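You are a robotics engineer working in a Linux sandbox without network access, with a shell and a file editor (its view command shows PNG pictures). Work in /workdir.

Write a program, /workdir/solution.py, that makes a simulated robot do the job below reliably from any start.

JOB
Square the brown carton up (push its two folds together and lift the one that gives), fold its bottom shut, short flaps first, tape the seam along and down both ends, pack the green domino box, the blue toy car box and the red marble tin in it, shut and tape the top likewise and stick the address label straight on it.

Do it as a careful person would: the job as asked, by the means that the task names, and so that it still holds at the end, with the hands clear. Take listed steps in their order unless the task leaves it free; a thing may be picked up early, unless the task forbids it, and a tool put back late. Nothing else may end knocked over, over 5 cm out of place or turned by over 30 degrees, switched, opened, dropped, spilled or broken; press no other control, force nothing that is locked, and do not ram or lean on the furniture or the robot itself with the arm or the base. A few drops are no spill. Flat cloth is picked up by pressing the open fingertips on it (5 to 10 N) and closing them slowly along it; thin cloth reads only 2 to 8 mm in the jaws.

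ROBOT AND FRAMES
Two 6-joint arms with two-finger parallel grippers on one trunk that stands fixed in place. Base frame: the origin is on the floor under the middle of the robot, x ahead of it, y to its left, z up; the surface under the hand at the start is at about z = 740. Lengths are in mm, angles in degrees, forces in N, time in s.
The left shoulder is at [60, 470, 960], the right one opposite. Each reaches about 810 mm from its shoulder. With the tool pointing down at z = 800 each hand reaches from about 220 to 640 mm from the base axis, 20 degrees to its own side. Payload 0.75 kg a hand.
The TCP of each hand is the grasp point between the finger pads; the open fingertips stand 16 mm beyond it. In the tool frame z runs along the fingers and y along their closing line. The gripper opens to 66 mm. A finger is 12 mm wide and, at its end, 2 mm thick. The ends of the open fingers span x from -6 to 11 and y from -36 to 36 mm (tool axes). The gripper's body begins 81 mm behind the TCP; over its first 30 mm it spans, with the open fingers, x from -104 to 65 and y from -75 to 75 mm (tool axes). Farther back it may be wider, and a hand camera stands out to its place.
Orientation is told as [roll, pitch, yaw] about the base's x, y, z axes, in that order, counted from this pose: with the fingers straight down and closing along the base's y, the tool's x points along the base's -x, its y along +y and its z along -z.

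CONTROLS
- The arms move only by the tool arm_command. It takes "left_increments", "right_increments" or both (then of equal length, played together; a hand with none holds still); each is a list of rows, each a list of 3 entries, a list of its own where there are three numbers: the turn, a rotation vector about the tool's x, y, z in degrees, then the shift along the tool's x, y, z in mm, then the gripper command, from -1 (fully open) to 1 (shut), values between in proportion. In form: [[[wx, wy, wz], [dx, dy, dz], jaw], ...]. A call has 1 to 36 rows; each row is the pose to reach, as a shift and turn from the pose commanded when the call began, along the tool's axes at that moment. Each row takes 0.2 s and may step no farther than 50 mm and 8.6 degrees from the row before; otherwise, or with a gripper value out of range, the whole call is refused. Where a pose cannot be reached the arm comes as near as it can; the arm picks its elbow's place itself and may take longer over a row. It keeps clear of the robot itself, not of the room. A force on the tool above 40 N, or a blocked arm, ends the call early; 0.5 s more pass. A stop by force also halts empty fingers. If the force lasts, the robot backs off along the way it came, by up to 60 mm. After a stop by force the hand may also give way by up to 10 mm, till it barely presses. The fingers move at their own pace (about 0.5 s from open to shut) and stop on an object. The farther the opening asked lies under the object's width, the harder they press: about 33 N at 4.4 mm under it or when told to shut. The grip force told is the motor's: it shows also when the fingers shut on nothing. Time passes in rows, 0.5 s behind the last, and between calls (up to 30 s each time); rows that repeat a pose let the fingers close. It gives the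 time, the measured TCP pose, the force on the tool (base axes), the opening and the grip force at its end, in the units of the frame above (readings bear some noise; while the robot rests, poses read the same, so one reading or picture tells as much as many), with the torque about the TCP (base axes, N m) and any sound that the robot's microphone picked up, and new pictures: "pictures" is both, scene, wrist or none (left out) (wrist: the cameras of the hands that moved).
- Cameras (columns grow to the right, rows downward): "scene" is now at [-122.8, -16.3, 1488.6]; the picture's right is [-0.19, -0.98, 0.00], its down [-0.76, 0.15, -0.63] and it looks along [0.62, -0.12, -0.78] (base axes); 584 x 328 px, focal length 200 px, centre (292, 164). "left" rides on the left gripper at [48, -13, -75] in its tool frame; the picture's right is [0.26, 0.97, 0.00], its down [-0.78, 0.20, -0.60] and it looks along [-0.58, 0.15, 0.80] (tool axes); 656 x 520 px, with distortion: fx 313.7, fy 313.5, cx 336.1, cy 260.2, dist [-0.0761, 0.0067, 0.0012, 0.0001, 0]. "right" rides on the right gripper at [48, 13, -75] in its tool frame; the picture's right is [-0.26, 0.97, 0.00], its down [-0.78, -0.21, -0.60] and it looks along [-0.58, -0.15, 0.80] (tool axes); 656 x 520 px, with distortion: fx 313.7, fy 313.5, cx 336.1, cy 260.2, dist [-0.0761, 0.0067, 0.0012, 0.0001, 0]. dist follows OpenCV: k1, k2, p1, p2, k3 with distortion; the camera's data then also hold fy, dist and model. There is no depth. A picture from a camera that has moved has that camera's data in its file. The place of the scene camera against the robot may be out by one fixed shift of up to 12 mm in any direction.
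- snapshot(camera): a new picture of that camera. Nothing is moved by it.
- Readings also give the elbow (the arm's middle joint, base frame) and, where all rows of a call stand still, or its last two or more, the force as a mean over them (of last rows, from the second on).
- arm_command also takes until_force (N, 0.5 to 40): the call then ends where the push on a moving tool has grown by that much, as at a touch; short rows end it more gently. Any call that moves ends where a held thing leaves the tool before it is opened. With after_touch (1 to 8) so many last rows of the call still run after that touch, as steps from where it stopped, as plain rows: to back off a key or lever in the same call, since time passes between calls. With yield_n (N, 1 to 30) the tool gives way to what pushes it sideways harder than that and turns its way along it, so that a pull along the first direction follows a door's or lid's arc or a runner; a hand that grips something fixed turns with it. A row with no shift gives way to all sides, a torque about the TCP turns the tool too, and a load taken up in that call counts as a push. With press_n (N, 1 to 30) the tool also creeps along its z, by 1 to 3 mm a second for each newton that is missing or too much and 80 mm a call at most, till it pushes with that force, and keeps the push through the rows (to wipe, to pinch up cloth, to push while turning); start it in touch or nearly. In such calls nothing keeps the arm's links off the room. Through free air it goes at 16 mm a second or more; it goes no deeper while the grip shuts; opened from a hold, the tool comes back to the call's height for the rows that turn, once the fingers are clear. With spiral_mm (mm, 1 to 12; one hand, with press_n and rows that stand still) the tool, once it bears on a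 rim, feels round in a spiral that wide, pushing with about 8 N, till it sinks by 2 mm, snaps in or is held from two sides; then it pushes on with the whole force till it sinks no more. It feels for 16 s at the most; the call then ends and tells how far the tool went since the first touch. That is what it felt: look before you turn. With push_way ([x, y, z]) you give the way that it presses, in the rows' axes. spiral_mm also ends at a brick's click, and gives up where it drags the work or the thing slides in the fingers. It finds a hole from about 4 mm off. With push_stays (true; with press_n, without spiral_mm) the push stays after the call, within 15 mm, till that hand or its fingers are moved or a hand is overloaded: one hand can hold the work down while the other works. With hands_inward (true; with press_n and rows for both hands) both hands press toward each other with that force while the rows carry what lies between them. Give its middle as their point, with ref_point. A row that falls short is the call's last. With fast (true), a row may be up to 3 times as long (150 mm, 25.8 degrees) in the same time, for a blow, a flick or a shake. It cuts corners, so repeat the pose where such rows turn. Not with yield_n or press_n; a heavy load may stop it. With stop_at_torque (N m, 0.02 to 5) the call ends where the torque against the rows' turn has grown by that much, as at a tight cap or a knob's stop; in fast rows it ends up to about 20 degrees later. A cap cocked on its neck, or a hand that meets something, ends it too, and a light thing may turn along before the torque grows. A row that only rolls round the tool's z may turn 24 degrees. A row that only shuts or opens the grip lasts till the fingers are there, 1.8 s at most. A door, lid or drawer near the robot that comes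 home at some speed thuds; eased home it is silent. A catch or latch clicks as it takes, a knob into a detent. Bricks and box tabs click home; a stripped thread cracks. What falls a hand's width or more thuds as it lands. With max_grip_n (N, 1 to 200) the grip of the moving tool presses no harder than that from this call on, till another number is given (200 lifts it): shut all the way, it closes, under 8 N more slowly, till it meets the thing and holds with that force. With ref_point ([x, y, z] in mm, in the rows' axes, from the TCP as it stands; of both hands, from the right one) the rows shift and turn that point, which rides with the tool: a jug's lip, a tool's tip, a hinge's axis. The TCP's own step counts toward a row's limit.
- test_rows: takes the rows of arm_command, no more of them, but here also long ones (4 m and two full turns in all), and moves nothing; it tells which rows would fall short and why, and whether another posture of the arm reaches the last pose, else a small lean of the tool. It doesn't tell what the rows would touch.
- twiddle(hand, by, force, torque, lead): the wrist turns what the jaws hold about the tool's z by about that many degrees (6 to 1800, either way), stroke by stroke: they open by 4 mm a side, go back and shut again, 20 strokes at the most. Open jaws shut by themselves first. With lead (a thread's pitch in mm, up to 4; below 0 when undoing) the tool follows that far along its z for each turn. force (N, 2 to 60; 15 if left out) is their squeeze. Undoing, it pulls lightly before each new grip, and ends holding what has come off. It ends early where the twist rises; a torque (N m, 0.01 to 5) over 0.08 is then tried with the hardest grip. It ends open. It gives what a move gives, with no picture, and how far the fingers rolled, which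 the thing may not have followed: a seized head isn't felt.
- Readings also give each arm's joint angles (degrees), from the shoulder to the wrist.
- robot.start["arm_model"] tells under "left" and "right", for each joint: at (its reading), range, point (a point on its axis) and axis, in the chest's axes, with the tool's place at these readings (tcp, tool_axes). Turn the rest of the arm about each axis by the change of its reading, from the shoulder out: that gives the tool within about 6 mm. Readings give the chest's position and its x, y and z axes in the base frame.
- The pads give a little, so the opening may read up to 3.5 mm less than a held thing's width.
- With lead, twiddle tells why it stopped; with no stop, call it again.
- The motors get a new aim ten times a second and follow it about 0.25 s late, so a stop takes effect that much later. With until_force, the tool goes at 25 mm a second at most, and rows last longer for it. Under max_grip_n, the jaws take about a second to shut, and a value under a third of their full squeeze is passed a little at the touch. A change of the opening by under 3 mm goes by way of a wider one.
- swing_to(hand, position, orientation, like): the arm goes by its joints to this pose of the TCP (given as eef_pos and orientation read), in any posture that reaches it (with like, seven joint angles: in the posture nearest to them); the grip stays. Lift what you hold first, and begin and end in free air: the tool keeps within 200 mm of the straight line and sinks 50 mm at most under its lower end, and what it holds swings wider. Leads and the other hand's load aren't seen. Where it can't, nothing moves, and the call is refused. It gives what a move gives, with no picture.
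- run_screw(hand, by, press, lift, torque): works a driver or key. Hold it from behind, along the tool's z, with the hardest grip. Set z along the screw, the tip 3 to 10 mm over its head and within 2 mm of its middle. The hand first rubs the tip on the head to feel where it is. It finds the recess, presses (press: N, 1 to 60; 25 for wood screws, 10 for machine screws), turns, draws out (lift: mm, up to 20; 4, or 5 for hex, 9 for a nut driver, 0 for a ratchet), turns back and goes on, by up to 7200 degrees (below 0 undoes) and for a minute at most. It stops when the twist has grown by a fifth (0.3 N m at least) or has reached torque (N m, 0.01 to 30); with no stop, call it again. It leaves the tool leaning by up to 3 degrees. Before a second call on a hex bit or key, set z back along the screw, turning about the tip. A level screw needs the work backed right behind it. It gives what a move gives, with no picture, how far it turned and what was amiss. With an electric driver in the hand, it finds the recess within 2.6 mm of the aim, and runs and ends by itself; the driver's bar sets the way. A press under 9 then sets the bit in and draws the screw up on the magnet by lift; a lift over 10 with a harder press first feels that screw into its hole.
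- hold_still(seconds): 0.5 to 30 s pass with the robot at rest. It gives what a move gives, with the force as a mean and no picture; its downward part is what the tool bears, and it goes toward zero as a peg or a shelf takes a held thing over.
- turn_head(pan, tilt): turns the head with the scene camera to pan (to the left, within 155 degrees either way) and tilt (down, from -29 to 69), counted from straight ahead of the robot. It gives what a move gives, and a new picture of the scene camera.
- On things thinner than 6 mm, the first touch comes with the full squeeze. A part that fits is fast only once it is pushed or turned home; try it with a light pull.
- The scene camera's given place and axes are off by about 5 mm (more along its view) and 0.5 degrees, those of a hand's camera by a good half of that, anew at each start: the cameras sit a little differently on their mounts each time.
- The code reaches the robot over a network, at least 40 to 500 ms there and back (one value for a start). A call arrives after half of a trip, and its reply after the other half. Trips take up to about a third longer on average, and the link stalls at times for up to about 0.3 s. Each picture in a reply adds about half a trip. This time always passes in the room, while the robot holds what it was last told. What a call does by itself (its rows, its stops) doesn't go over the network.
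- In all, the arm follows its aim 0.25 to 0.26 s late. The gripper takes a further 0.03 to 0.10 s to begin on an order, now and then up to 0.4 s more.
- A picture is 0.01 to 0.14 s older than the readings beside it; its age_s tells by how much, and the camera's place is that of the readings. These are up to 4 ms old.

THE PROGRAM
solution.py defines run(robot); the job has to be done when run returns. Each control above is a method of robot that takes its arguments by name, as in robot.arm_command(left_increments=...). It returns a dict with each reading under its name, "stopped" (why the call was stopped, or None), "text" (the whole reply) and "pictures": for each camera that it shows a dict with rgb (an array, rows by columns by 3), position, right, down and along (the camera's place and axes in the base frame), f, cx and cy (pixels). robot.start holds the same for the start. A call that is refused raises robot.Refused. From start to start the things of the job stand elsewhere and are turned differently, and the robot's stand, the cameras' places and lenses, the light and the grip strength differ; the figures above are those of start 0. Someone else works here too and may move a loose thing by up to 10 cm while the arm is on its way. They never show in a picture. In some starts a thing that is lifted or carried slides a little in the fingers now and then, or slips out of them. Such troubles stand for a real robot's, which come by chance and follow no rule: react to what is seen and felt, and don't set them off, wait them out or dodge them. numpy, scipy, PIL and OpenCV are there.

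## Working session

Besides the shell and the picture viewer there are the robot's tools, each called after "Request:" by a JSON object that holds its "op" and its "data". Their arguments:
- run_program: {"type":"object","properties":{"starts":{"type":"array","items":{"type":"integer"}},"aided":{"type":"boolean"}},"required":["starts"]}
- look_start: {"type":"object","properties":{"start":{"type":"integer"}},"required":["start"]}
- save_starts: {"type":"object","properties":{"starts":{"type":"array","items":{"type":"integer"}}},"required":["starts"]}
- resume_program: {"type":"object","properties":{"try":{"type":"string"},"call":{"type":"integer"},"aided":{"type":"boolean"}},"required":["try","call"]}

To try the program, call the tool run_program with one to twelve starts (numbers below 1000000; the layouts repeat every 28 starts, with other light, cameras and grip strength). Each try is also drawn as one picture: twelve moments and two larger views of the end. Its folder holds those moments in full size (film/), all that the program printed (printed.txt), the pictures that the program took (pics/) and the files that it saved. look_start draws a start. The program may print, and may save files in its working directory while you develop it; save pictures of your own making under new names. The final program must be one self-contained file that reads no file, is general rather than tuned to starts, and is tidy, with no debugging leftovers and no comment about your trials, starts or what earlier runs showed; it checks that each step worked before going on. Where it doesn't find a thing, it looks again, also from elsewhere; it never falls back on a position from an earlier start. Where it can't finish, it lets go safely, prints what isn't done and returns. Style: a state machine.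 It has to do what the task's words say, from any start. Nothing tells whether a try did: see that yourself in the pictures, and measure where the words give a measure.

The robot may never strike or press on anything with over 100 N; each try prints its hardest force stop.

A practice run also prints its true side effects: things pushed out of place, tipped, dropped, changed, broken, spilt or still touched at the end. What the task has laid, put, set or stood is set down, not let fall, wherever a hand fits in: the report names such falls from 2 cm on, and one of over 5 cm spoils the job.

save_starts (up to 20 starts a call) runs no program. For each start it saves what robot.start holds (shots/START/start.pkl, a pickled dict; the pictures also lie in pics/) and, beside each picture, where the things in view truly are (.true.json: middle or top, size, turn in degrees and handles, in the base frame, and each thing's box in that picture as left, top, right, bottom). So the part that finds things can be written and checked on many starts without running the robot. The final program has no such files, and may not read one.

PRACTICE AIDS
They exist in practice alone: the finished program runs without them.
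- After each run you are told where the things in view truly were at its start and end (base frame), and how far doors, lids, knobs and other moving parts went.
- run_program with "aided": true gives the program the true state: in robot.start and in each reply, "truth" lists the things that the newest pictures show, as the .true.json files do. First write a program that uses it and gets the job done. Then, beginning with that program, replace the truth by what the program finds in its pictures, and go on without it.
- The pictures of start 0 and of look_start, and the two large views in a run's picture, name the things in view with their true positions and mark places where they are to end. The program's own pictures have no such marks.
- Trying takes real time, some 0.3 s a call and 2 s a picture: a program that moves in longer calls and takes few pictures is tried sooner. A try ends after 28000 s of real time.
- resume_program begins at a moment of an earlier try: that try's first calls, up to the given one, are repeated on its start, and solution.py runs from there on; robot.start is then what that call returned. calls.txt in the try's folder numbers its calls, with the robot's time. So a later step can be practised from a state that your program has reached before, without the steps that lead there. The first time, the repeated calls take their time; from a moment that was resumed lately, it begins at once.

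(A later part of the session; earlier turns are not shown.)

```bash
cd /workdir && sed -n 420,540p src/h_job.py; cat src/y_run.py; cat src/g_bench.py
```

```text
        self.press({left: -22 * UP})

    def check_tape(self):
        """The flaps have to stay flat, and tape has to show on the seam and down both walls."""
        self.doubts = [2, 0, 0, 0, 0]
        self.look_at_carton()
        carton, top = self.carton.pose, self.crease + CARD / 2
        shares = []
        for end in (-1, 1):
            eye = carton.R @ V(90 * end, -70, 160)
            camera = self.view(self.right, carton.at(end * END, 0, top - 10), eye)
            shares += [camera.share("orange", carton.at(lattice(xs, np.linspace(-12, 12, 7), zs)))[0]
                       for xs, zs in (([end * END], top - np.linspace(8, 32, 7)), (end * np.linspace(20, 110, 16), [top]))]
        if min(shares) < 0.5:
            print("The seam is not taped.")
            self.check_folded()
            return "hold_shut"
        return "turn_over" if self.crease == BOTTOM_UP else "stick_label"

    # ------------------------------------------------------------ packing

    def pack(self):
        thing, arm, lean, grip, along, entering, landing = self.to_pack[0]
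        size = np.ptp(thing.points, axis=0)
        grasps = [hand(Pose((0, 0, size[2]), Rz(yaw)), (grip, 0, -16), slant(lean, 1, 0), (-1, 0, 0)) for yaw in (0, 180)]
        self.pick_up(arm, thing, grasps, 66, 1.5, range(0, 180, 20) if thing.shape is tin else SKEWS)
        carton, (right_flap, left_flap) = self.carton.pose, self.carton.angles[3:]
        between_flaps = FLAP / 2 * (sind(right_flap) - sind(left_flap)) + (0, 4, -4, 7)[self.attempt % 4]

        def lowered(height):
            """The tool when the thing is that far above the carton's floor."""
            tilt = np.interp(height, (8, 55), (landing, entering))
            tool = Pose((0, 0, 0), Rx(tilt) @ axes(slant(lean, 1, 0), x=V(-1, 0, 0)))
            load = tool.at(arm.load)
            tool += V(along - load[:, 0].mean(), between_flaps - tool.at(0, 0, -75)[1], 2 * CARD + height - load[:, 2].min())
            return within_reach(arm.side, carton @ tool, 592)

        self.travel(arm, lowered(215), lowered(150), lowered(0))
        self.check_hold(arm)
        self.settle(arm)
        self.check_carton()
        self.move({arm: lowered(150)}, step=15)
        self.settle(arm)
        heights = [110, 85, 60, 35, 10]
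        for i, height in enumerate(heights):
            self.move({arm: lowered(height)}, step=10)
            if arm.pose.p[2] - arm.goal.p[2] > 13:
                self.move({arm: [lowered(h) for h in heights[i::-1] + [150, 215]]}, step=15)
                raise Trouble("something is in the way of the %s" % thing.name)
        self.move({arm: lowered(-1)}, step=4, push={arm: NO_PUSH})
        way_out = [arm.goal.shifted(0, 0, -18)] + [lowered(h) for h in (55, 110, 150, 190)]
        self.let_go(arm)
        self.move({arm: way_out}, step=12)
        return "check_packed"

    def check_packed(self):
        thing, arm = self.to_pack[0][:2]
        self.things.remove(thing)
        self.to_pack.pop(0)
        self.look_at_carton()
        return "pack" if self.to_pack else "fold_top"

    # ------------------------------------------------------------ the label

    def stick_label(self):
        """Pinch the label's free edge, peel it off, lay its other edge on the carton and press it on."""
        left, right, sticker = self.left, self.right, self.label

        def pinch(frame, twist, back=0):
            tool = Pose((0, -36, 72), Rx(-25) @ Rz(twist) @ axes(V(0, 1, 0), x=V(1, 0, 0)))
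            return frame @ tool.shifted(0, 0, -16 - back)

        def presser(along, rise):
            return hand(top, (along, 0, rise), slant(20, -0.9, 0.44), (-1, 0, 0))

        top = self.carton.pose.shifted(0, -8, self.crease + CARD / 2)
        laid = top @ Pose((8, 0, 36 - 72), Rz(-90))
        self.locate(sticker, left)
        feeder = sticker.pose
        twist = self.roomiest((0, 10, -10, 18, -18, 26, -26, 34, -34),
                              lambda t: [{left: pinch(feeder, t, back)} for back in (45, 0)], sticker, enough=24)
        self.travel(left, pinch(feeder, twist, 45), pinch(feeder, twist), jaw=jaw_for(30))
        self.settle(left, within=1.5)
        self.move({left: pinch(feeder, twist)}, step=6)
        self.settle(left, within=1.5)
        self.grip({left: SHUT})
        self.move({left: pinch(feeder.shifted(0, 0, 15), twist)}, step=3)
        self.move({left: pinch(feeder.shifted(0, -15, 45), twist)}, step=5)
        self.move({left: pinch(feeder.shifted(0, -45, 120), twist)}, step=10)
        self.travel(left, pinch(laid + 75 * UP, twist), pinch(laid, twist))
        self.move({left: pinch(laid + 20 * UP, twist)}, step=10)
        self.settle(left, within=1.5)
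        self.move({left: pinch(laid, twist)}, step=4)
        self.travel(right, presser(32, 35), presser(32, 0), jaw=jaw_for(50))
        self.move({right: presser(32, 1)}, step=6)
        self.press({right: -8 * UP})
        self.move({left: left.goal + 5 * UP}, jaws={left: [jaw_for(12)]}, hold=2)
        self.move({left: pinch(laid + 5 * UP, twist, 30)}, step=4)
        self.move({left: left.goal.shifted(0, 0, -40) + 70 * UP})
        self.park(left)
        for along in (0, -34):
            self.move({right: [right.goal + 30 * UP, presser(along, 30)]}, push={right: NO_PUSH})
            self.move({right: presser(along, 1)}, step=6)
            self.press({right: -8 * UP})
        self.move({right: right.goal + 60 * UP}, push={right: NO_PUSH})
        return "check_label"

    def check_label(self):
        top = self.carton.pose.shifted(0, -8, self.crease + CARD / 2)
        camera = self.view(self.right, top.p, V(-20, -40, 220))
        self.park()
        return "done"

    # ------------------------------------------------------------ running the states

    def recover(self):
        """Get clear, see how the carton stands, and take up the step that failed."""
        self.back_off()
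        if self.failed not in ("calibrate", "survey"):
            self.look_at_carton()
        return {"fetch_gun": "hold_shut", "tape": "check_tape"}.get(self.failed, self.failed)

    def work(self, state):
        visits = Counter()
        while state != "done":
            step = (state, self.failed if state == "recover" else None, self.crease, len(self.to_pack))
            self.attempt, visits[step] = visits[step], visits[step] + 1
            if self.attempt > 4:
                print("Not done:", state)
                return
            try:
                state = getattr(self, state)()
            except (Trouble, self.robot.Refused) as trouble:
                print("%s: %s" % (state, trouble))
                self.failed, state = self.failed if state == "recover" else state, "recover"


def run(robot):
    Job(robot).work("calibrate")

# ---------------------------------------------------------------- looking, picking up and putting down

PARK = V(0, 0, 90, 0, 85, 0)
NO_PUSH = np.zeros(3)
SKEWS = (0, 6, -6, 12, -12)


def slant(lean, x, y):
    """The direction that leans from straight down toward (x, y)."""
    return V(x * sind(lean), y * sind(lean), -cosd(lean))


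def hand(frame, tips, pointing, x):
    """The tool pose with the fingertips at a point of a frame, and the tool's z and x along its directions."""
    return frame @ Pose(tips, axes(pointing, x=V(*x))).shifted(0, 0, -16)


def place(x, y, yaw):
    return Pose((x, y, TABLE), Rz(yaw))


class Bench(Rig):
    """The robot with its skills for any loose thing."""

    @property
    def free_arms(self):
        return [arm for arm in self.arms if not arm.push.any()]

    def park(self, *arms):
        for arm in arms or self.free_arms:
            self.travel(arm, PARK, jaw=None if arm.held else OPEN)

    def view(self, arm, target, offset):
        """A hand camera's picture of the target from about that offset, with the target clear of the fingers."""
        obstacles = self.obstacles(arm)
        home = unit(SHOULDER[arm.side] + V(150, 0, 250) - target - offset)
        for eye in target + offset + np.outer((0, 35, 70, 110, 160), home):
            options = []
            for spin in range(0, 360, 15):
                camera = Pose(eye, axes(target - eye, x=V(0, 1, 0.01)) @ Rz(spin) @ Rx(-18))
                options += [q for q in postures(arm.side, camera @ arm.mount.inv())[:1] if slack(q) > 6 and q[4] > 18]
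            options.sort(key=lambda q: joint_length(q, V(*q[:3], 0, 70, 0)) + 0.5 * joint_length(q, arm.q_goal))
            for q in options:
                if clearance(arm, q, obstacles) > 30:
                    self.travel(arm, q, jaw=None if arm.held else OPEN)
                    return self.picture(arm)
        raise Trouble("the %s camera cannot get a view" % arm.side)

    def in_the_way(self, thing):
        """Parts of other things that could be taken for this one."""
        return [part for other in self.things if other.pose and other is not thing
                and set(other.colours) & set(thing.colours + ["orange"] * ("brown" in thing.colours)) for part in other.parts()]

    def confirm(self, thing, cameras, spread, seen=0.3, coarsest=16):
        """Fit the thing to pictures. If they do not bear that out, it is left as it was."""
        before = thing.pose, thing.angles
        match = fit(thing, cameras, spread, self.in_the_way(thing), coarsest)
        if match.quality < 0.6 or match.seen < seen:
            thing.pose, thing.angles = before
        return thing.pose is not before[0]

    def spot(self, thing, camera):
        """Search one picture for the thing. If it is not there, it is left as it was."""
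        before = thing.pose
        match = search(thing, camera, self.in_the_way(thing))
        if match.quality < 0.6 or match.seen < 0.45:
            thing.pose = before
        return thing.pose is not before

    def find(self, thing, scene=None):
        """Search the whole table: from the head, and then from both hands at several places."""
        if scene is None:
            self.park()
        if self.spot(thing, scene or self.picture()):
            return
        for arm, x, y in ((self.left, 450, 230), (self.right, 450, -400), (self.left, 450, -30), (self.right, 600, -150),
                          (self.left, 300, 200), (self.right, 300, -300)):
            if arm in self.free_arms:
                if self.spot(thing, self.view(arm, V(x, y, TABLE), V(-60, 60 * SIDE[arm.side], 430))):
                    return
                self.park(arm)
        raise Trouble("the %s is not to be found" % thing.name)

    def locate(self, thing, arm):
        """Measure a small thing's pose from close by."""
        if not thing.pose:
            self.find(thing)
        for offset in (V(-60, 20, 240), V(-40, 90, 260), V(-130, -30, 280)):
            camera = self.view(arm, thing.middle, offset * V(1, SIDE[arm.side], 1))
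            if self.confirm(thing, [camera], on_table(20, 15), seen=0.6):
                return
            self.find(thing)
        raise Trouble("the %s is not clear to see" % thing.name)

    def has_moved(self, thing, camera, by):
        """Whether a new picture shows that the thing is not where it was measured."""
        before, spread, others = thing.pose, on_table(by, 0.6 * by, *0 * thing.angles), self.in_the_way(thing)
        unmoved, match = (fit(thing, [camera], spread, others, coarsest) for coarsest in (0, 16))
        shift = np.linalg.norm(thing.pose.at(thing.points) - before.at(thing.points), axis=1).max()
        if shift < by or match.quality < max(0.6, unmoved.quality + 0.05):
            thing.pose = before
        return match.seen > 0.15 and (thing.pose is not before or max(match.quality, unmoved.quality) < 0.45)

    def room(self, stages, *but):
        """The least clearance over poses of the hands; far below zero if one is out of reach."""
        solids, least = Solids(self.surroundings(*but)), 1e3
        for arm in stages[0]:
            try:
                q = self.posture_for(arm, [stage[arm] for stage in stages])
            except Trouble:
                return -1e3
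            for stage in stages:
                q = nearest_posture(arm.side, stage[arm], q)
                least = min(least, clearance(arm, q, solids), 1.5 * abs(q[4]), 5 * slack(q))
        return least

    def roomiest(self, options, stages_of, *but, enough=15.0):
        """The first option whose poses have room enough, or else the first with about the most."""
        rooms = []
        for option in options:
            rooms.append((self.room(stages_of(option), *but), option))
            if rooms[-1][0] >= enough:
                return option
        best = max(room for room, _ in rooms)
        return next(option for room, option in rooms if room > best - 2)

    def pick_up(self, arm, thing, grasps, opening, weight, skews=SKEWS):
        """Take a thing by the best of some grasps, which are tool poses in its frame.

        Where room is short the hand comes askew, and the closing fingers turn the thing.
        """
        def tool(grasp, skew):
            return thing.pose @ grasp.turned(skew * UP, grasp.p)

        for _ in range(4):
            self.locate(thing, arm)
            grasp, skew = self.roomiest([(grasp, skew) for skew in skews for grasp in grasps],
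                                        lambda option: [{arm: tool(*option)}], thing, enough=12)
            q = self.posture_for(arm, [tool(grasp, skew)])
            self.travel(arm, raised(arm.side, q, 70))
            self.glide(arm, [raised(arm.side, q, thing.points[:, 2].max() + 16 - grasp.at(0, 0, 16)[2])], step=15)
            self.settle(arm, within=1.5)
            if not self.has_moved(thing, self.picture(arm), 6):
                self.glide(arm, [q], step=6, jaws={arm: [jaw_for(opening)]})
                self.settle(arm, within=2)
                self.grip({arm: SHUT})
                if abs(arm.gap - thing.width) < 5:
                    break
                self.grip({arm: jaw_for(opening)})
            self.rise(arm, 70)
        else:
            raise Trouble("the %s could not be picked up" % thing.name)
        off = tool(grasp, skew).local(arm.pose.p) * V(1, 0, 1)
        arm.held, arm.hold, self.taken_at = thing, grasp.shifted(*off).inv(), arm.q
        self.rise(arm, 20, step=5, push={arm: weight * UP})
        self.rise(arm, 50)

    def rise(self, arm, by, step=15, **options):
        self.glide(arm, [raised(arm.side, arm.q_goal, by)], step=step, **options)

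    def check_hold(self, arm):
        """See whether the thing has slid in the fingers, and allow for that."""
        thing = arm.held
        if arm.gap < thing.width / 2:
            raise Trouble("the %s has slipped out of the hand" % thing.name)
        if fit(thing, [self.picture(arm)], V(0, 6, 0, 8, 0, 8), coarsest=8).quality > 0.6:
            arm.hold = arm.pose.inv() @ thing.pose

    def let_go(self, arm):
        thing, arm.held = arm.held, None
        self.grip({arm: jaw_for(thing.width + 14)})

    def put_back(self, arm):
        """Set what the hand holds down where it was taken from."""
        self.travel(arm, raised(arm.side, self.taken_at, 70))
        self.rise(arm, -56)
        self.settle(arm)
        self.rise(arm, -15, step=3, push={arm: NO_PUSH})
        self.let_go(arm)
        self.rise(arm, 80)

    def back_off(self):
        """Stop pushing, put down what is held, and get the hands clear."""
        for arm in self.arms:
            if arm.held and arm.gap < arm.held.width / 2:
                arm.held.pose, arm.held = None, None
            if clearance(arm, arm.q, self.obstacles(arm)) < 25:
                if not arm.held and arm.gap < 30:
                    self.grip({arm: jaw_for(min(arm.gap + 20, 36))})
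                away = arm.goal.shifted(0, 0, -25)
                self.move({arm: [within_reach(arm.side, away + z * UP) for z in (5, 60)]}, step=10, push={arm: NO_PUSH})
        for arm in self.arms:
            if arm.held:
                self.put_back(arm)
        self.park()
```

```bash
cd /workdir && cat src/f_things.py src/b_route.py; cat dev/hx.py; cat tools/mk; cat tools/ed.py
```

```text
# ---------------------------------------------------------------- the things, and finding them in pictures

CARD, LENGTH, WIDTH, FLAP = 3.5, 240.0, 170.0, 86.0     # the carton's card, inner length and width, and flaps
END, FLANK = LENGTH / 2 + CARD, WIDTH / 2 + CARD        # from its middle to the outside of its walls
BOTTOM_UP, UPRIGHT = 187.0, 103.0                       # height of the long flaps' creases, in the two ways it stands
ROLLER, ROLLER_RADIUS = V(143, -49, 29), 11.5           # in the tape gun's frame
GUN_WEIGHT = 3.5
TAPE_TAIL = 45.0                                        # down a wall; the tails of top and bottom are not to meet


def box(length, width, low, high):
    return lattice((-length / 2, length / 2), (-width / 2, width / 2), (low, high))


def drum(x, y, radius, low, high):
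    return np.array([(x + radius * cosd(a), y + radius * sind(a), z) for a in range(0, 360, 15) for z in (low, high)])


def cuboid(length, width, height):
    return [box(length, width, 0, height)]


def tin():
    return [drum(0, 0, 27.5, 0, 52)]


def label():
    """The label as it sticks out of its feeder."""
    return [box(92, 100, 75, 75.2)]


def lying_carton(angle):
    """The open tube on its long wall, from flat (0) to square (90). The frame is under that wall's middle."""
    rise = V(WIDTH * cosd(angle), 0, WIDTH * sind(angle) - 2.5 * cosd(angle))
    folds = [V(-LENGTH / 2, 0, CARD), V(LENGTH / 2, 0, CARD), V(LENGTH / 2, 0, CARD) + rise, V(-LENGTH / 2, 0, CARD) + rise]
    parts = []
    for a, b, inset in zip(folds, folds[1:] + folds[:1], (3, 5, 3, 5)):
        wall = Pose((a + b) / 2, axes(np.cross(b - a, (0, -1, 0)), x=b - a))
        parts += [wall.at(box(norm(b - a), 101, 0, CARD)), wall.at(box(norm(b - a) - 2 * inset, 101 + 2 * FLAP, 0, CARD))]
    return parts


def standing_carton(crease, skew, near, far, right, left):
    """The carton on end, with the angles of its upper flaps. The frame is under its middle, x from near to far."""
    shear = np.array([[1, sind(skew), 0], [0, cosd(skew), 0], [0, 0, 1]])
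    parts = [box(2 * END, 2 * FLANK, 0, crease - 3)]
    for yaw, out, span, height, angle in ((180, END, WIDTH, crease - 4, near), (0, END, WIDTH, crease - 4, far),
                                          (-90, FLANK, LENGTH, crease, right), (90, FLANK, LENGTH, crease, left)):
        hinge = Pose((0, 0, 0), Rz(yaw)) @ Pose((out - CARD / 2, 0, height), Ry(-angle))
        parts.append(hinge.at(box(CARD, span - 2, -2, FLAP)))
    return [part @ shear.T for part in parts]


def tape_gun():
    """Handle, roll and the tape on its way to the roller, with the gun lying on its side."""
    return [lattice((-152, -25), (-27, -7), (14, 44)), drum(38.5, 9.5, 53, 4, 56),
            np.vstack([lattice((80,), (40, 42), (5, 53)), lattice((130, 132), (-53,), (5, 53))])]


class Thing:
    """Something with a pose and perhaps angles. Its shape is a list of convex parts in its own frame.

    width is what it reads in the fingers, unseen are points of it that do not show in its colours,
    and yaws are the ways it may be turned.
    """

    def __init__(self, name, shape, colours, print_colours=(), angles=(), width=0.0, unseen=(), yaws=range(0, 360, 15)):
        self.name, self.shape, self.colours, self.print_colours = name, shape, colours, print_colours
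        self.width, self.unseen, self.yaws = width, np.reshape(unseen, (-1, 3)), yaws
        self.pose, self.angles = None, V(*angles)

    @property
    def points(self):
        return np.vstack(self.shape(*self.angles))

    @property
    def bulk(self):
        return np.vstack([self.points, self.unseen])

    @property
    def middle(self):
        return self.pose.at((self.points.min(0) + self.points.max(0)) / 2)

    def parts(self, change=None):
        pose, angles = (self.pose, self.angles) if change is None else self.changed(change)
        return [pose.at(part) for part in self.shape(*angles)]

    def changed(self, change):
        return self.pose @ Pose(change[3:6], turn(change[:3])), self.angles + change[6:]

    def room_taken(self):
        """Convex parts for the arms to avoid. A hollow thing counts as filled."""
        parts = self.shape(*self.angles)
        parts = [self.points] if len(self.angles) else parts + [self.unseen] * (len(self.unseen) > 0)
        return [self.pose.at(part) for part in parts]

    def evidence(self, camera, others):
        """Where the picture has the thing's colours, and how much each pixel counts."""
        colours = camera.colours
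        counts = camera.clear * colours["lit"] * (1 - cv2.dilate(camera.silhouette(others), np.ones((7, 7), np.uint8)))
        found = np.maximum.reduce([colours[name] for name in self.colours])
        found = cv2.morphologyEx(found, cv2.MORPH_CLOSE, np.ones((5, 5), np.uint8))
        for name in self.print_colours:
            counts = counts * (1 - cv2.dilate(colours[name], np.ones((3, 3), np.uint8)))
        if self.print_colours:
            for outline in cv2.findContours((found * camera.clear > 0.7).astype(np.uint8), cv2.RETR_EXTERNAL, cv2.CHAIN_APPROX_SIMPLE)[0]:
                cv2.fillConvexPoly(found, cv2.convexHull(outline), 1)
        return found, counts


Match = namedtuple("Match", "quality seen")


def on_table(shift, spin, *angles):
    """How far each unknown of a fit may be from its guess, for a thing that stands on a level."""
    return V(0, 0, spin, shift, shift, 0, *angles)


def fit(thing, cameras, spread, others=(), coarsest=16):
    """Move the thing till its outline matches the pictures; others are parts to blank out.

    Gives how well the outline matches (1 is perfect), and how much of it shows.
    """
    points = thing.pose.at(thing.points)
    radius = np.linalg.norm(points - points.mean(0), axis=1).max()
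    lever = np.concatenate([np.full(3, 57.3 / radius), np.ones(3), np.full(len(thing.angles), 0.6)])
    windows = []
    for camera in cameras:
        scale = camera.f / norm(points.mean(0) - camera.pose.p)
        left, top, wide, high = cv2.boundingRect(camera.silhouette(thing.parts()))
        pad = int(scale * (20 + 4 * coarsest))
        crop = np.s_[max(top - pad, 0):top + high + pad, max(left - pad, 0):left + wide + pad]
        if min(wide, high) > 2:
            windows.append((camera, crop, scale, *(layer[crop] for layer in thing.evidence(camera, others))))
    if not windows:
        return Match(0.0, 0.0)

    def misfit(change, cell):
        parts, result = thing.parts(change), []
        for camera, crop, scale, found, counts in windows:
            residual = (camera.silhouette(parts)[crop] - found) * counts
            size = np.maximum(np.round(V(*found.shape[::-1]) / (cell * scale)), 2).astype(int)
            coarse = cv2.GaussianBlur(cv2.resize(residual, tuple(size), interpolation=cv2.INTER_AREA), None, 0.8)
            result.append(coarse.ravel() * np.sqrt(0.15 * cell**3 * min(scale, 1) ** 2))
        return np.concatenate(result)

    free = np.flatnonzero(spread)
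    change, prior = np.zeros(len(spread)), np.diag(spread[free] ** -2.0)
    for cell in [c for c in (32, 16, 8, 4, 2) if c <= coarsest]:
        for _ in range(6):
            probes = np.diag(lever * max(cell / 2, 1.5))[free]
            slope = np.array([(misfit(change + p, cell) - misfit(change - p, cell)) / (2 * p.sum()) for p in probes])
            normal = slope @ slope.T + prior
            step = -np.linalg.solve(normal, slope @ misfit(change, cell) + prior @ change[free])
            size = np.abs(step / lever[free]).max() / cell
            change[free] += step / max(size / 1.5, 1)
            if size < 0.15:
                break
    thing.pose, thing.angles = thing.changed(change)
    tally = np.zeros((2, 3))
    for camera, crop, scale, found, counts in windows:
        mask = camera.silhouette(thing.parts())[crop]
        for row, region in zip(tally, (mask, 1 - mask)):
            depth = cv2.distanceTransform(region, cv2.DIST_L2, 3)
            band = (depth > 1 + scale) & (depth < 3 + 6 * scale)
            row += (found * counts)[band].sum(), counts[band].sum(), band.sum()
    inside, outside = tally[:, 0] / np.maximum(tally[:, 1], 30)
    return Match(inside - outside, tally[0, 1] / max(tally[0, 2], 1))


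def search(thing, camera, others=(), level=TABLE):
    """Look for the thing anywhere on the table in one picture, and leave it at the best place."""
    found, counts = thing.evidence(camera, others)
    top = level + thing.points[:, 2].max()
    table = camera.silhouette([lattice((215, 740), (-640, 500), (TABLE, top))])
    gain = (2 * found - 1) * counts
    blobs = cv2.morphologyEx(((found * counts > 0.4) * table).astype(np.uint8), cv2.MORPH_CLOSE, np.ones((5, 5), np.uint8))
    _, _, stats, centres = cv2.connectedComponentsWithStats(blobs)
    middles = [part.mean(0) for part in thing.shape(*thing.angles)[:2]] + [thing.points.mean(0)]
    results = [(0.0, Match(0.0, 0.0), thing.pose)]
    for blob in np.argsort(-stats[1:, cv2.CC_STAT_AREA])[:6] + 1:
        guesses = []
        for yaw in thing.yaws:
            for middle in middles:
                thing.pose = Pose(camera.on_level(centres[blob], level + middle[2]) - Rz(yaw) @ middle, Rz(yaw))
                guesses.append((gain[camera.silhouette(thing.parts()) > 0].sum(), thing.pose))
        worth, thing.pose = max(guesses, key=lambda guess: guess[0])
        if worth > 0.2 * camera.silhouette(thing.parts()).sum():
            match = fit(thing, [camera], on_table(40, 30, *0 * thing.angles), others)
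            results.append((match.quality * np.sqrt(match.seen), match, thing.pose))
    _, match, thing.pose = max(results, key=lambda result: result[0])
    return match

# ---------------------------------------------------------------- finding a free way


def lattice(xs, ys, zs):
    return np.array([(x, y, z) for x in xs for y in ys for z in zs], float)


GRIPPER_BODY = np.vstack([lattice((-18, 18), np.linspace(-78, 78, 5), (-75, -112)),
                          lattice((62,), (-34, 0, 34), (-75, -110)),
                          lattice((-115, -86, -58), (-21, 21), (-88, -120, -155)),
                          lattice((-32, 32), (-32, 32), (-150, -200))])


FINGER = [np.vstack([lattice((-6, 11), (0, 3), (17,)), lattice((-15, 18), (0, 25), (-38,))]),
          lattice((-15, 18), (0, 42), (-40, -75))]


def hand_points(gap):
    """Points on the outside of a hand, in the tool frame. The fingers are wedges."""
    fingers = [lattice((-6 - 0.25 * d, 11 + 0.25 * d), np.array([-1, 1]) * (gap / 2 + 2 + min(0.45 * d, 24)), (16 - d,))
               for d in (0, 22, 44, 66)]
    return np.vstack(fingers + [GRIPPER_BODY])


def arm_parts(side, q, gap):
    """Fingers, limbs and gripper body as convex parts, to blank them out of pictures."""
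    elbow, wrist, tool = links(side, q)
    fingers = [tool.at(part * V(1, s, 1) + V(0, s * gap / 2, 0)) for s in (-1, 1) for part in FINGER]
    limbs = [np.vstack([lattice((-42, 42), (-42, 42), (-42, 42)) + end for end in ends])
             for ends in ((SHOULDER[side], elbow), (elbow, wrist))]
    return fingers, limbs, tool.at(GRIPPER_BODY)


class Solids:
    """Convex parts to keep clear of, each given by its corner points."""

    def __init__(self, parts):
        faces = [np.unique(ConvexHull(part).equations.round(4), axis=0) for part in parts]
        self.faces, self.first = np.vstack(faces), np.cumsum([0] + [len(f) for f in faces[:-1]])

    def distance(self, points):
        """About how far each point is from the nearest part; below zero inside."""
        return np.maximum.reduceat(points @ self.faces[:, :3].T + self.faces[:, 3], self.first, axis=1).min(1)


ORIGIN = Pose((0, 0, 0))
FURNITURE = [lattice((0, 2000), (-2000, 2000), (0, TABLE)), lattice((-500, 185), (-800, 800), (0, 833))]    # table, stand


def instruction_card(table_edge):
    """The room at the back of the table where the card with the instructions leans."""
    return Pose((table_edge + 405, 0, TABLE), Ry(22)).at(lattice((0, 300), (-395, 110), (0, 320)))


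def clearance(arm, q, solids):
    """The least distance from hand, load and forearm to the solids."""
    elbow, wrist, tool = links(arm.side, q)
    outline = tool.at(np.vstack([hand_points(arm.gap), arm.load]))
    return min(solids.distance(outline).min(), solids.distance(np.linspace(elbow, wrist, 6)).min() - 40)


def room_taken(arm):
    """An arm where it stands, as parts for the other one to avoid."""
    elbow, wrist, tool = links(arm.side, arm.q_goal)
    forearm = Pose(elbow, axes(wrist - elbow, x=UP)).at(lattice((-40, 40), (-40, 40), (-40, FOREARM + 40)))
    return [forearm] + [tool.at(part) for part in (hand_points(arm.gap), arm.load) if len(part)]


def joint_length(a, b):
    return norm((a - b) * V(1, 1, 0.8, 0.4, 0.5, 0.25))


def find_route(arm, target, solids, margin=28.0):
    """Joint angles to pass, the target last, that keep the arm clear of the solids."""
    nodes = [arm.q_goal, target]
    ends = [(forward(arm.side, q), clearance(arm, q, solids)) for q in nodes]

    def free(q):
        tool = forward(arm.side, q)
        needed = min([margin] + [room - 4 + 0.15 * norm(tool.p - pose.p) for pose, room in ends])
        return slack(q) >= 0 and clearance(arm, q, solids) >= needed

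    def open_between(a, b):
        steps = np.linspace(a, b, int(joint_length(a, b) / 1.5) + 2)
        return all(free(q) for q in np.random.default_rng(0).permutation(steps))

    random = np.random.default_rng(0)
    shut = set()
    for _ in range(8):
        while True:
            cost = np.array([[0 if (i, j) in shut else joint_length(a, b) + 10 for j, b in enumerate(nodes)]
                             for i, a in enumerate(nodes)])
            before = shortest_path(cost, indices=0, return_predecessors=True)[1]
            if before[1] < 0:
                break
            way = [1]
            while way[0]:
                way.insert(0, before[way[0]])
            blocked = next(((i, j) for i, j in zip(way, way[1:]) if not open_between(nodes[i], nodes[j])), None)
            if blocked is None:
                return [nodes[i] for i in way[1:]]
            shut |= {blocked, blocked[::-1]}
        for t in np.repeat((0, 0.5, 1), 5):
            q = nodes[0] + t * (target - nodes[0]) + random.normal(V(-6, -14, 0, 0, 0, 0), V(10, 10, 12, 10, 14, 10))
            if free(q):
                nodes.append(q)
    raise Trouble("there is no free way for the %s arm" % arm.side)

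# ---- dev harness
import pickle, base64, zlib, sys, traceback, io, types, time as _time
np.set_printoptions(precision=1, suppress=True, linewidth=200)
KNOWN = ('clock', 'left_', 'right_', 'chest', 'head pan', 'left joints', 'right joints', 'truth', 'stops so far')
DEV = dict(calls=0, clock=0.0, state='', job=None); TRACE = []; HIST = {}; SEEN = {}; PICS = {}; FITS = []
STATES = [n for n in '''calibrate survey lift_fold square stand_up fold_bottom_ends fold_bottom_sides hold_shut fetch_gun tape check_tape
 turn_over pack check_packed fold_top shift stick_label check_label recover'''.split() if hasattr(Job, n)]
class _P(pickle.Pickler):
    def persistent_id(self, o):
        if isinstance(o, (type, types.FunctionType)) and globals().get(o.__name__) is o and o.__module__ == Job.__module__: return o.__name__
class _U(pickle.Unpickler):
    def persistent_load(self, n): return globals()[n]
def dumps(o): f = io.BytesIO(); _P(f).dump(o); return f.getvalue()
def loads(b): return _U(io.BytesIO(b)).load()
def caller():
    f = sys._getframe(2); out = []
    while f:
        if f.f_code.co_name in STATES: return '%s:%d %s' % (f.f_code.co_name, f.f_lineno, '>'.join(out[::-1][:2]))
        out.append(f.f_code.co_name); f = f.f_back
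    return ''
def log(*a): print('#%d t%.0f' % (DEV['calls'], DEV['clock']), *a)
_call = Rig.call
def call(self, name, **k):
    r = _call(self, name, **k); DEV['calls'] += 1; DEV['clock'] = r.get('clock', DEV['clock']); where = caller()
    SEEN.update({t['name']: t for t in r.get('truth', [])})
    extra = [l for l in r.get('text', '').split('\n') if l and l != 'taken' and not l.startswith(KNOWN)]
    if extra and not all(e.startswith('heard: rip') for e in extra): log('   !', where, ' | '.join(extra)[:170])
    TRACE.append(dict(n=DEV['calls'], t=DEV['clock'], name=name, where=where, truth=r.get('truth'), extra=extra,
                      arms={a.side: dict(q=a.q, goal=a.q_goal, play=a.play, trim=a.trim, push=a.push, force=a.force, gap=a.gap, jaw=a.jaw, held=a.held and a.held.name) for a in self.arms},
                      things={t.name: (t.pose.p, t.pose.R, t.angles.copy()) for t in self.things if t.pose}))
    return r
Rig.call = call
_send = Rig.send
def send(self, rows, options):
    stop = _send(self, rows, options)
    for a in rows: TRACE[-1]['arms'][a.side].update(play=[r.play for r in rows[a] if r.play.any()][-1:], goal=rows[a][-1].q, push=rows[a][-1].push, jaw=rows[a][-1].jaw)
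    return stop
Rig.send = send
_picture = Rig.picture
def picture(self, arm=None):
    c = _picture(self, arm); c.n = DEV['calls']
    PICS[c.n] = dict(name=arm.side if arm else 'scene', p=c.pose.p, R=c.pose.R, hands=c.hands, table=c.table_colour, where=caller()); return c
Rig.picture = picture
_fit = fit
def fit(thing, cameras, spread, others=(), coarsest=16):
    before = dumps(thing); P, A = thing.pose, thing.angles; m = _fit(thing, cameras, spread, others, coarsest); by = sys._getframe(1).f_code.co_name.replace('<genexpr>', 'has_moved')
    if by != 'search' and coarsest:
        FITS.append(dict(n=DEV['calls'], by=by, thing=before, after=dumps(thing), pics=[getattr(c, 'n', 0) for c in cameras], spread=spread, others=others, coarsest=coarsest, match=tuple(m)))
        D = P.inv() @ thing.pose
        log('  ', by, thing.name, 'q%.2f s%.2f' % m, 'd', D.p.round().astype(int), turn_of(D.R).round().astype(int), *([thing.angles.round().astype(int)] if len(A) else []), *error(thing))
    return m
def error(thing):
    name = {'tape gun': 'red tape gun', 'label': 'address label', 'domino box': 'green domino box', 'toy car box': 'blue toy car box', 'marble tin': 'red marble tin'}.get(thing.name)
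    t = {t['name']: t for t in TRACE[-1]['truth'] or []}.get(name)
    return ['err', (thing.pose.local(t['centre']) - V(0, 0, {'tape gun': 29, 'label': 75}.get(thing.name, thing.points[:, 2].max() / 2))).round().astype(int)] if t else []
def carton_truth():
    T = {n.replace('brown carton', 'c').strip(): t for n, t in SEEN.items() if n.startswith('brown carton')}
    if 'c' not in T: return ''
    return '%s yaw %s tilt %s ' % (np.round(T['c']['centre']).astype(int), T['c'].get('yaw'), T['c'].get('tilt')) + ' '.join(
        '%s=%.0f' % (''.join(w[0] for w in n.split()[1:] if w != 'flap'), t['now']) for n, t in sorted(T.items()) if 'now' in t and abs(t['now']) >= .5)
class Stop(BaseException): pass
def wrap_state(name):
    inner = getattr(Job, name)
    def state(self):
        key = DEV['calls']
        HIST[key] = dumps(dict(job={k: v for k, v in self.__dict__.items() if k != 'robot'}, base=BASE, state=name, calls=key, clock=DEV['clock'], seen=SEEN))
        c = self.carton
        log('==', name, *([c.pose.p[:2].round().astype(int), round(c.pose.yaw), c.angles.round().astype(int)] if c.pose else []), '| truth', carton_truth())
        DEV.setdefault('visits', Counter())[name] += 1
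        if name in STOP or '%s%d' % (name, DEV['visits'][name]) in STOP:
            if DEV['state']: raise Stop()
        DEV['state'] = name
        if name == 'recover':
            DEV['recovers'] = DEV.get('recovers', 0) + 1
            if DEV['recovers'] > RECOVERS: raise Stop()
        return inner(self)
    setattr(Job, name, state)
RECOVERS = 3; STOP = (); RESUME = []
for _n in STATES: wrap_state(_n)
def run(robot):
    for side in SIDE: robot.start.setdefault('pictures', {}).setdefault(side, dict(position=[0, 0, 0], along=[0, 0, 1], right=[1, 0, 0]))
    job = DEV['job'] = Job(robot); state = 'calibrate'
    for blob in RESUME:
        S = loads(zlib.decompress(base64.b64decode(blob)))
        if all(np.abs(a.q_read - b.q_read).max() < 0.3 for a, b in zip(job.arms, S['job']['arms'])):
            job.__dict__.update(S['job']); BASE.update(S['base']); SEEN.update(S['seen']); DEV.update(calls=S['calls'], clock=S['clock']); state = S['state'].replace('lift_fold', 'square')
            globals().get('patch', lambda j: None)(job); break
    else:
        if robot.start.get('clock', 0) > 5: print('no state to resume'); return
    try: job.work(state)
    except Stop: pass
    except Exception: print(traceback.format_exc()[-1200:])
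    log('end')
    pickle.dump(dict(hist=HIST, trace=TRACE, pics=PICS, fits=FITS, base={k: (v.p, v.R) for k, v in BASE.items()}), open('dev.pk', 'wb')); print(' ' * 2500)
#!/usr/bin/env python3
# mk [stop=a,b] [x=extra.py] [run:call ...]: build a dev solution;  mk final: the plain one
import sys, glob, pickle, zlib, base64, time, py_compile
src = ''.join(open(f).read() for f in sorted(glob.glob('/workdir/src/[a-y]_*.py')))
if sys.argv[1:] != ['final']:
    src += open('/workdir/dev/hx.py').read()
    for a in sys.argv[1:]:
        if a.startswith('stop='): src += '\nSTOP = %r\n' % a[5:].split(',')
        elif a.startswith('x='): src += open('/workdir/dev/' + a[2:]).read()
        else:
            r, c = a.split(':'); d = glob.glob('/workdir/runs/%s*' % r.replace('/', '_start'))[0] if '/' not in r else '/workdir/runs/' + r.replace('/', '_start')
            print(d.split('/')[-1], c)
            src += '\nRESUME.append(%r)\n' % base64.b64encode(zlib.compress(pickle.load(open(d + '/dev.pk', 'rb'))['hist'][int(c)]))
open('/workdir/solution.py', 'w').write(src); py_compile.compile('/workdir/solution.py', doraise=True); print('built', time.strftime('%T'))
def sub(f,a,b,n=1):
    f='/workdir/src/'+[x for x in __import__('os').listdir('/workdir/src') if x.startswith(f) and x.endswith('.py')][0]
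    s=open(f).read(); assert s.count(a)>=1,(f,a); assert n==0 or s.count(a)==n,(f,a,s.count(a)); open(f,'w').write(s.replace(a,b))
def cut(f,a,b,new=''):
    f='/workdir/src/'+[x for x in __import__('os').listdir('/workdir/src') if x.startswith(f) and x.endswith('.py')][0]
    s=open(f).read(); assert s.count(a)==1,(a,s.count(a)); i=s.index(a); j=s.index(b,i+1) if b else len(s); open(f,'w').write(s[:i]+new+s[j:])
```

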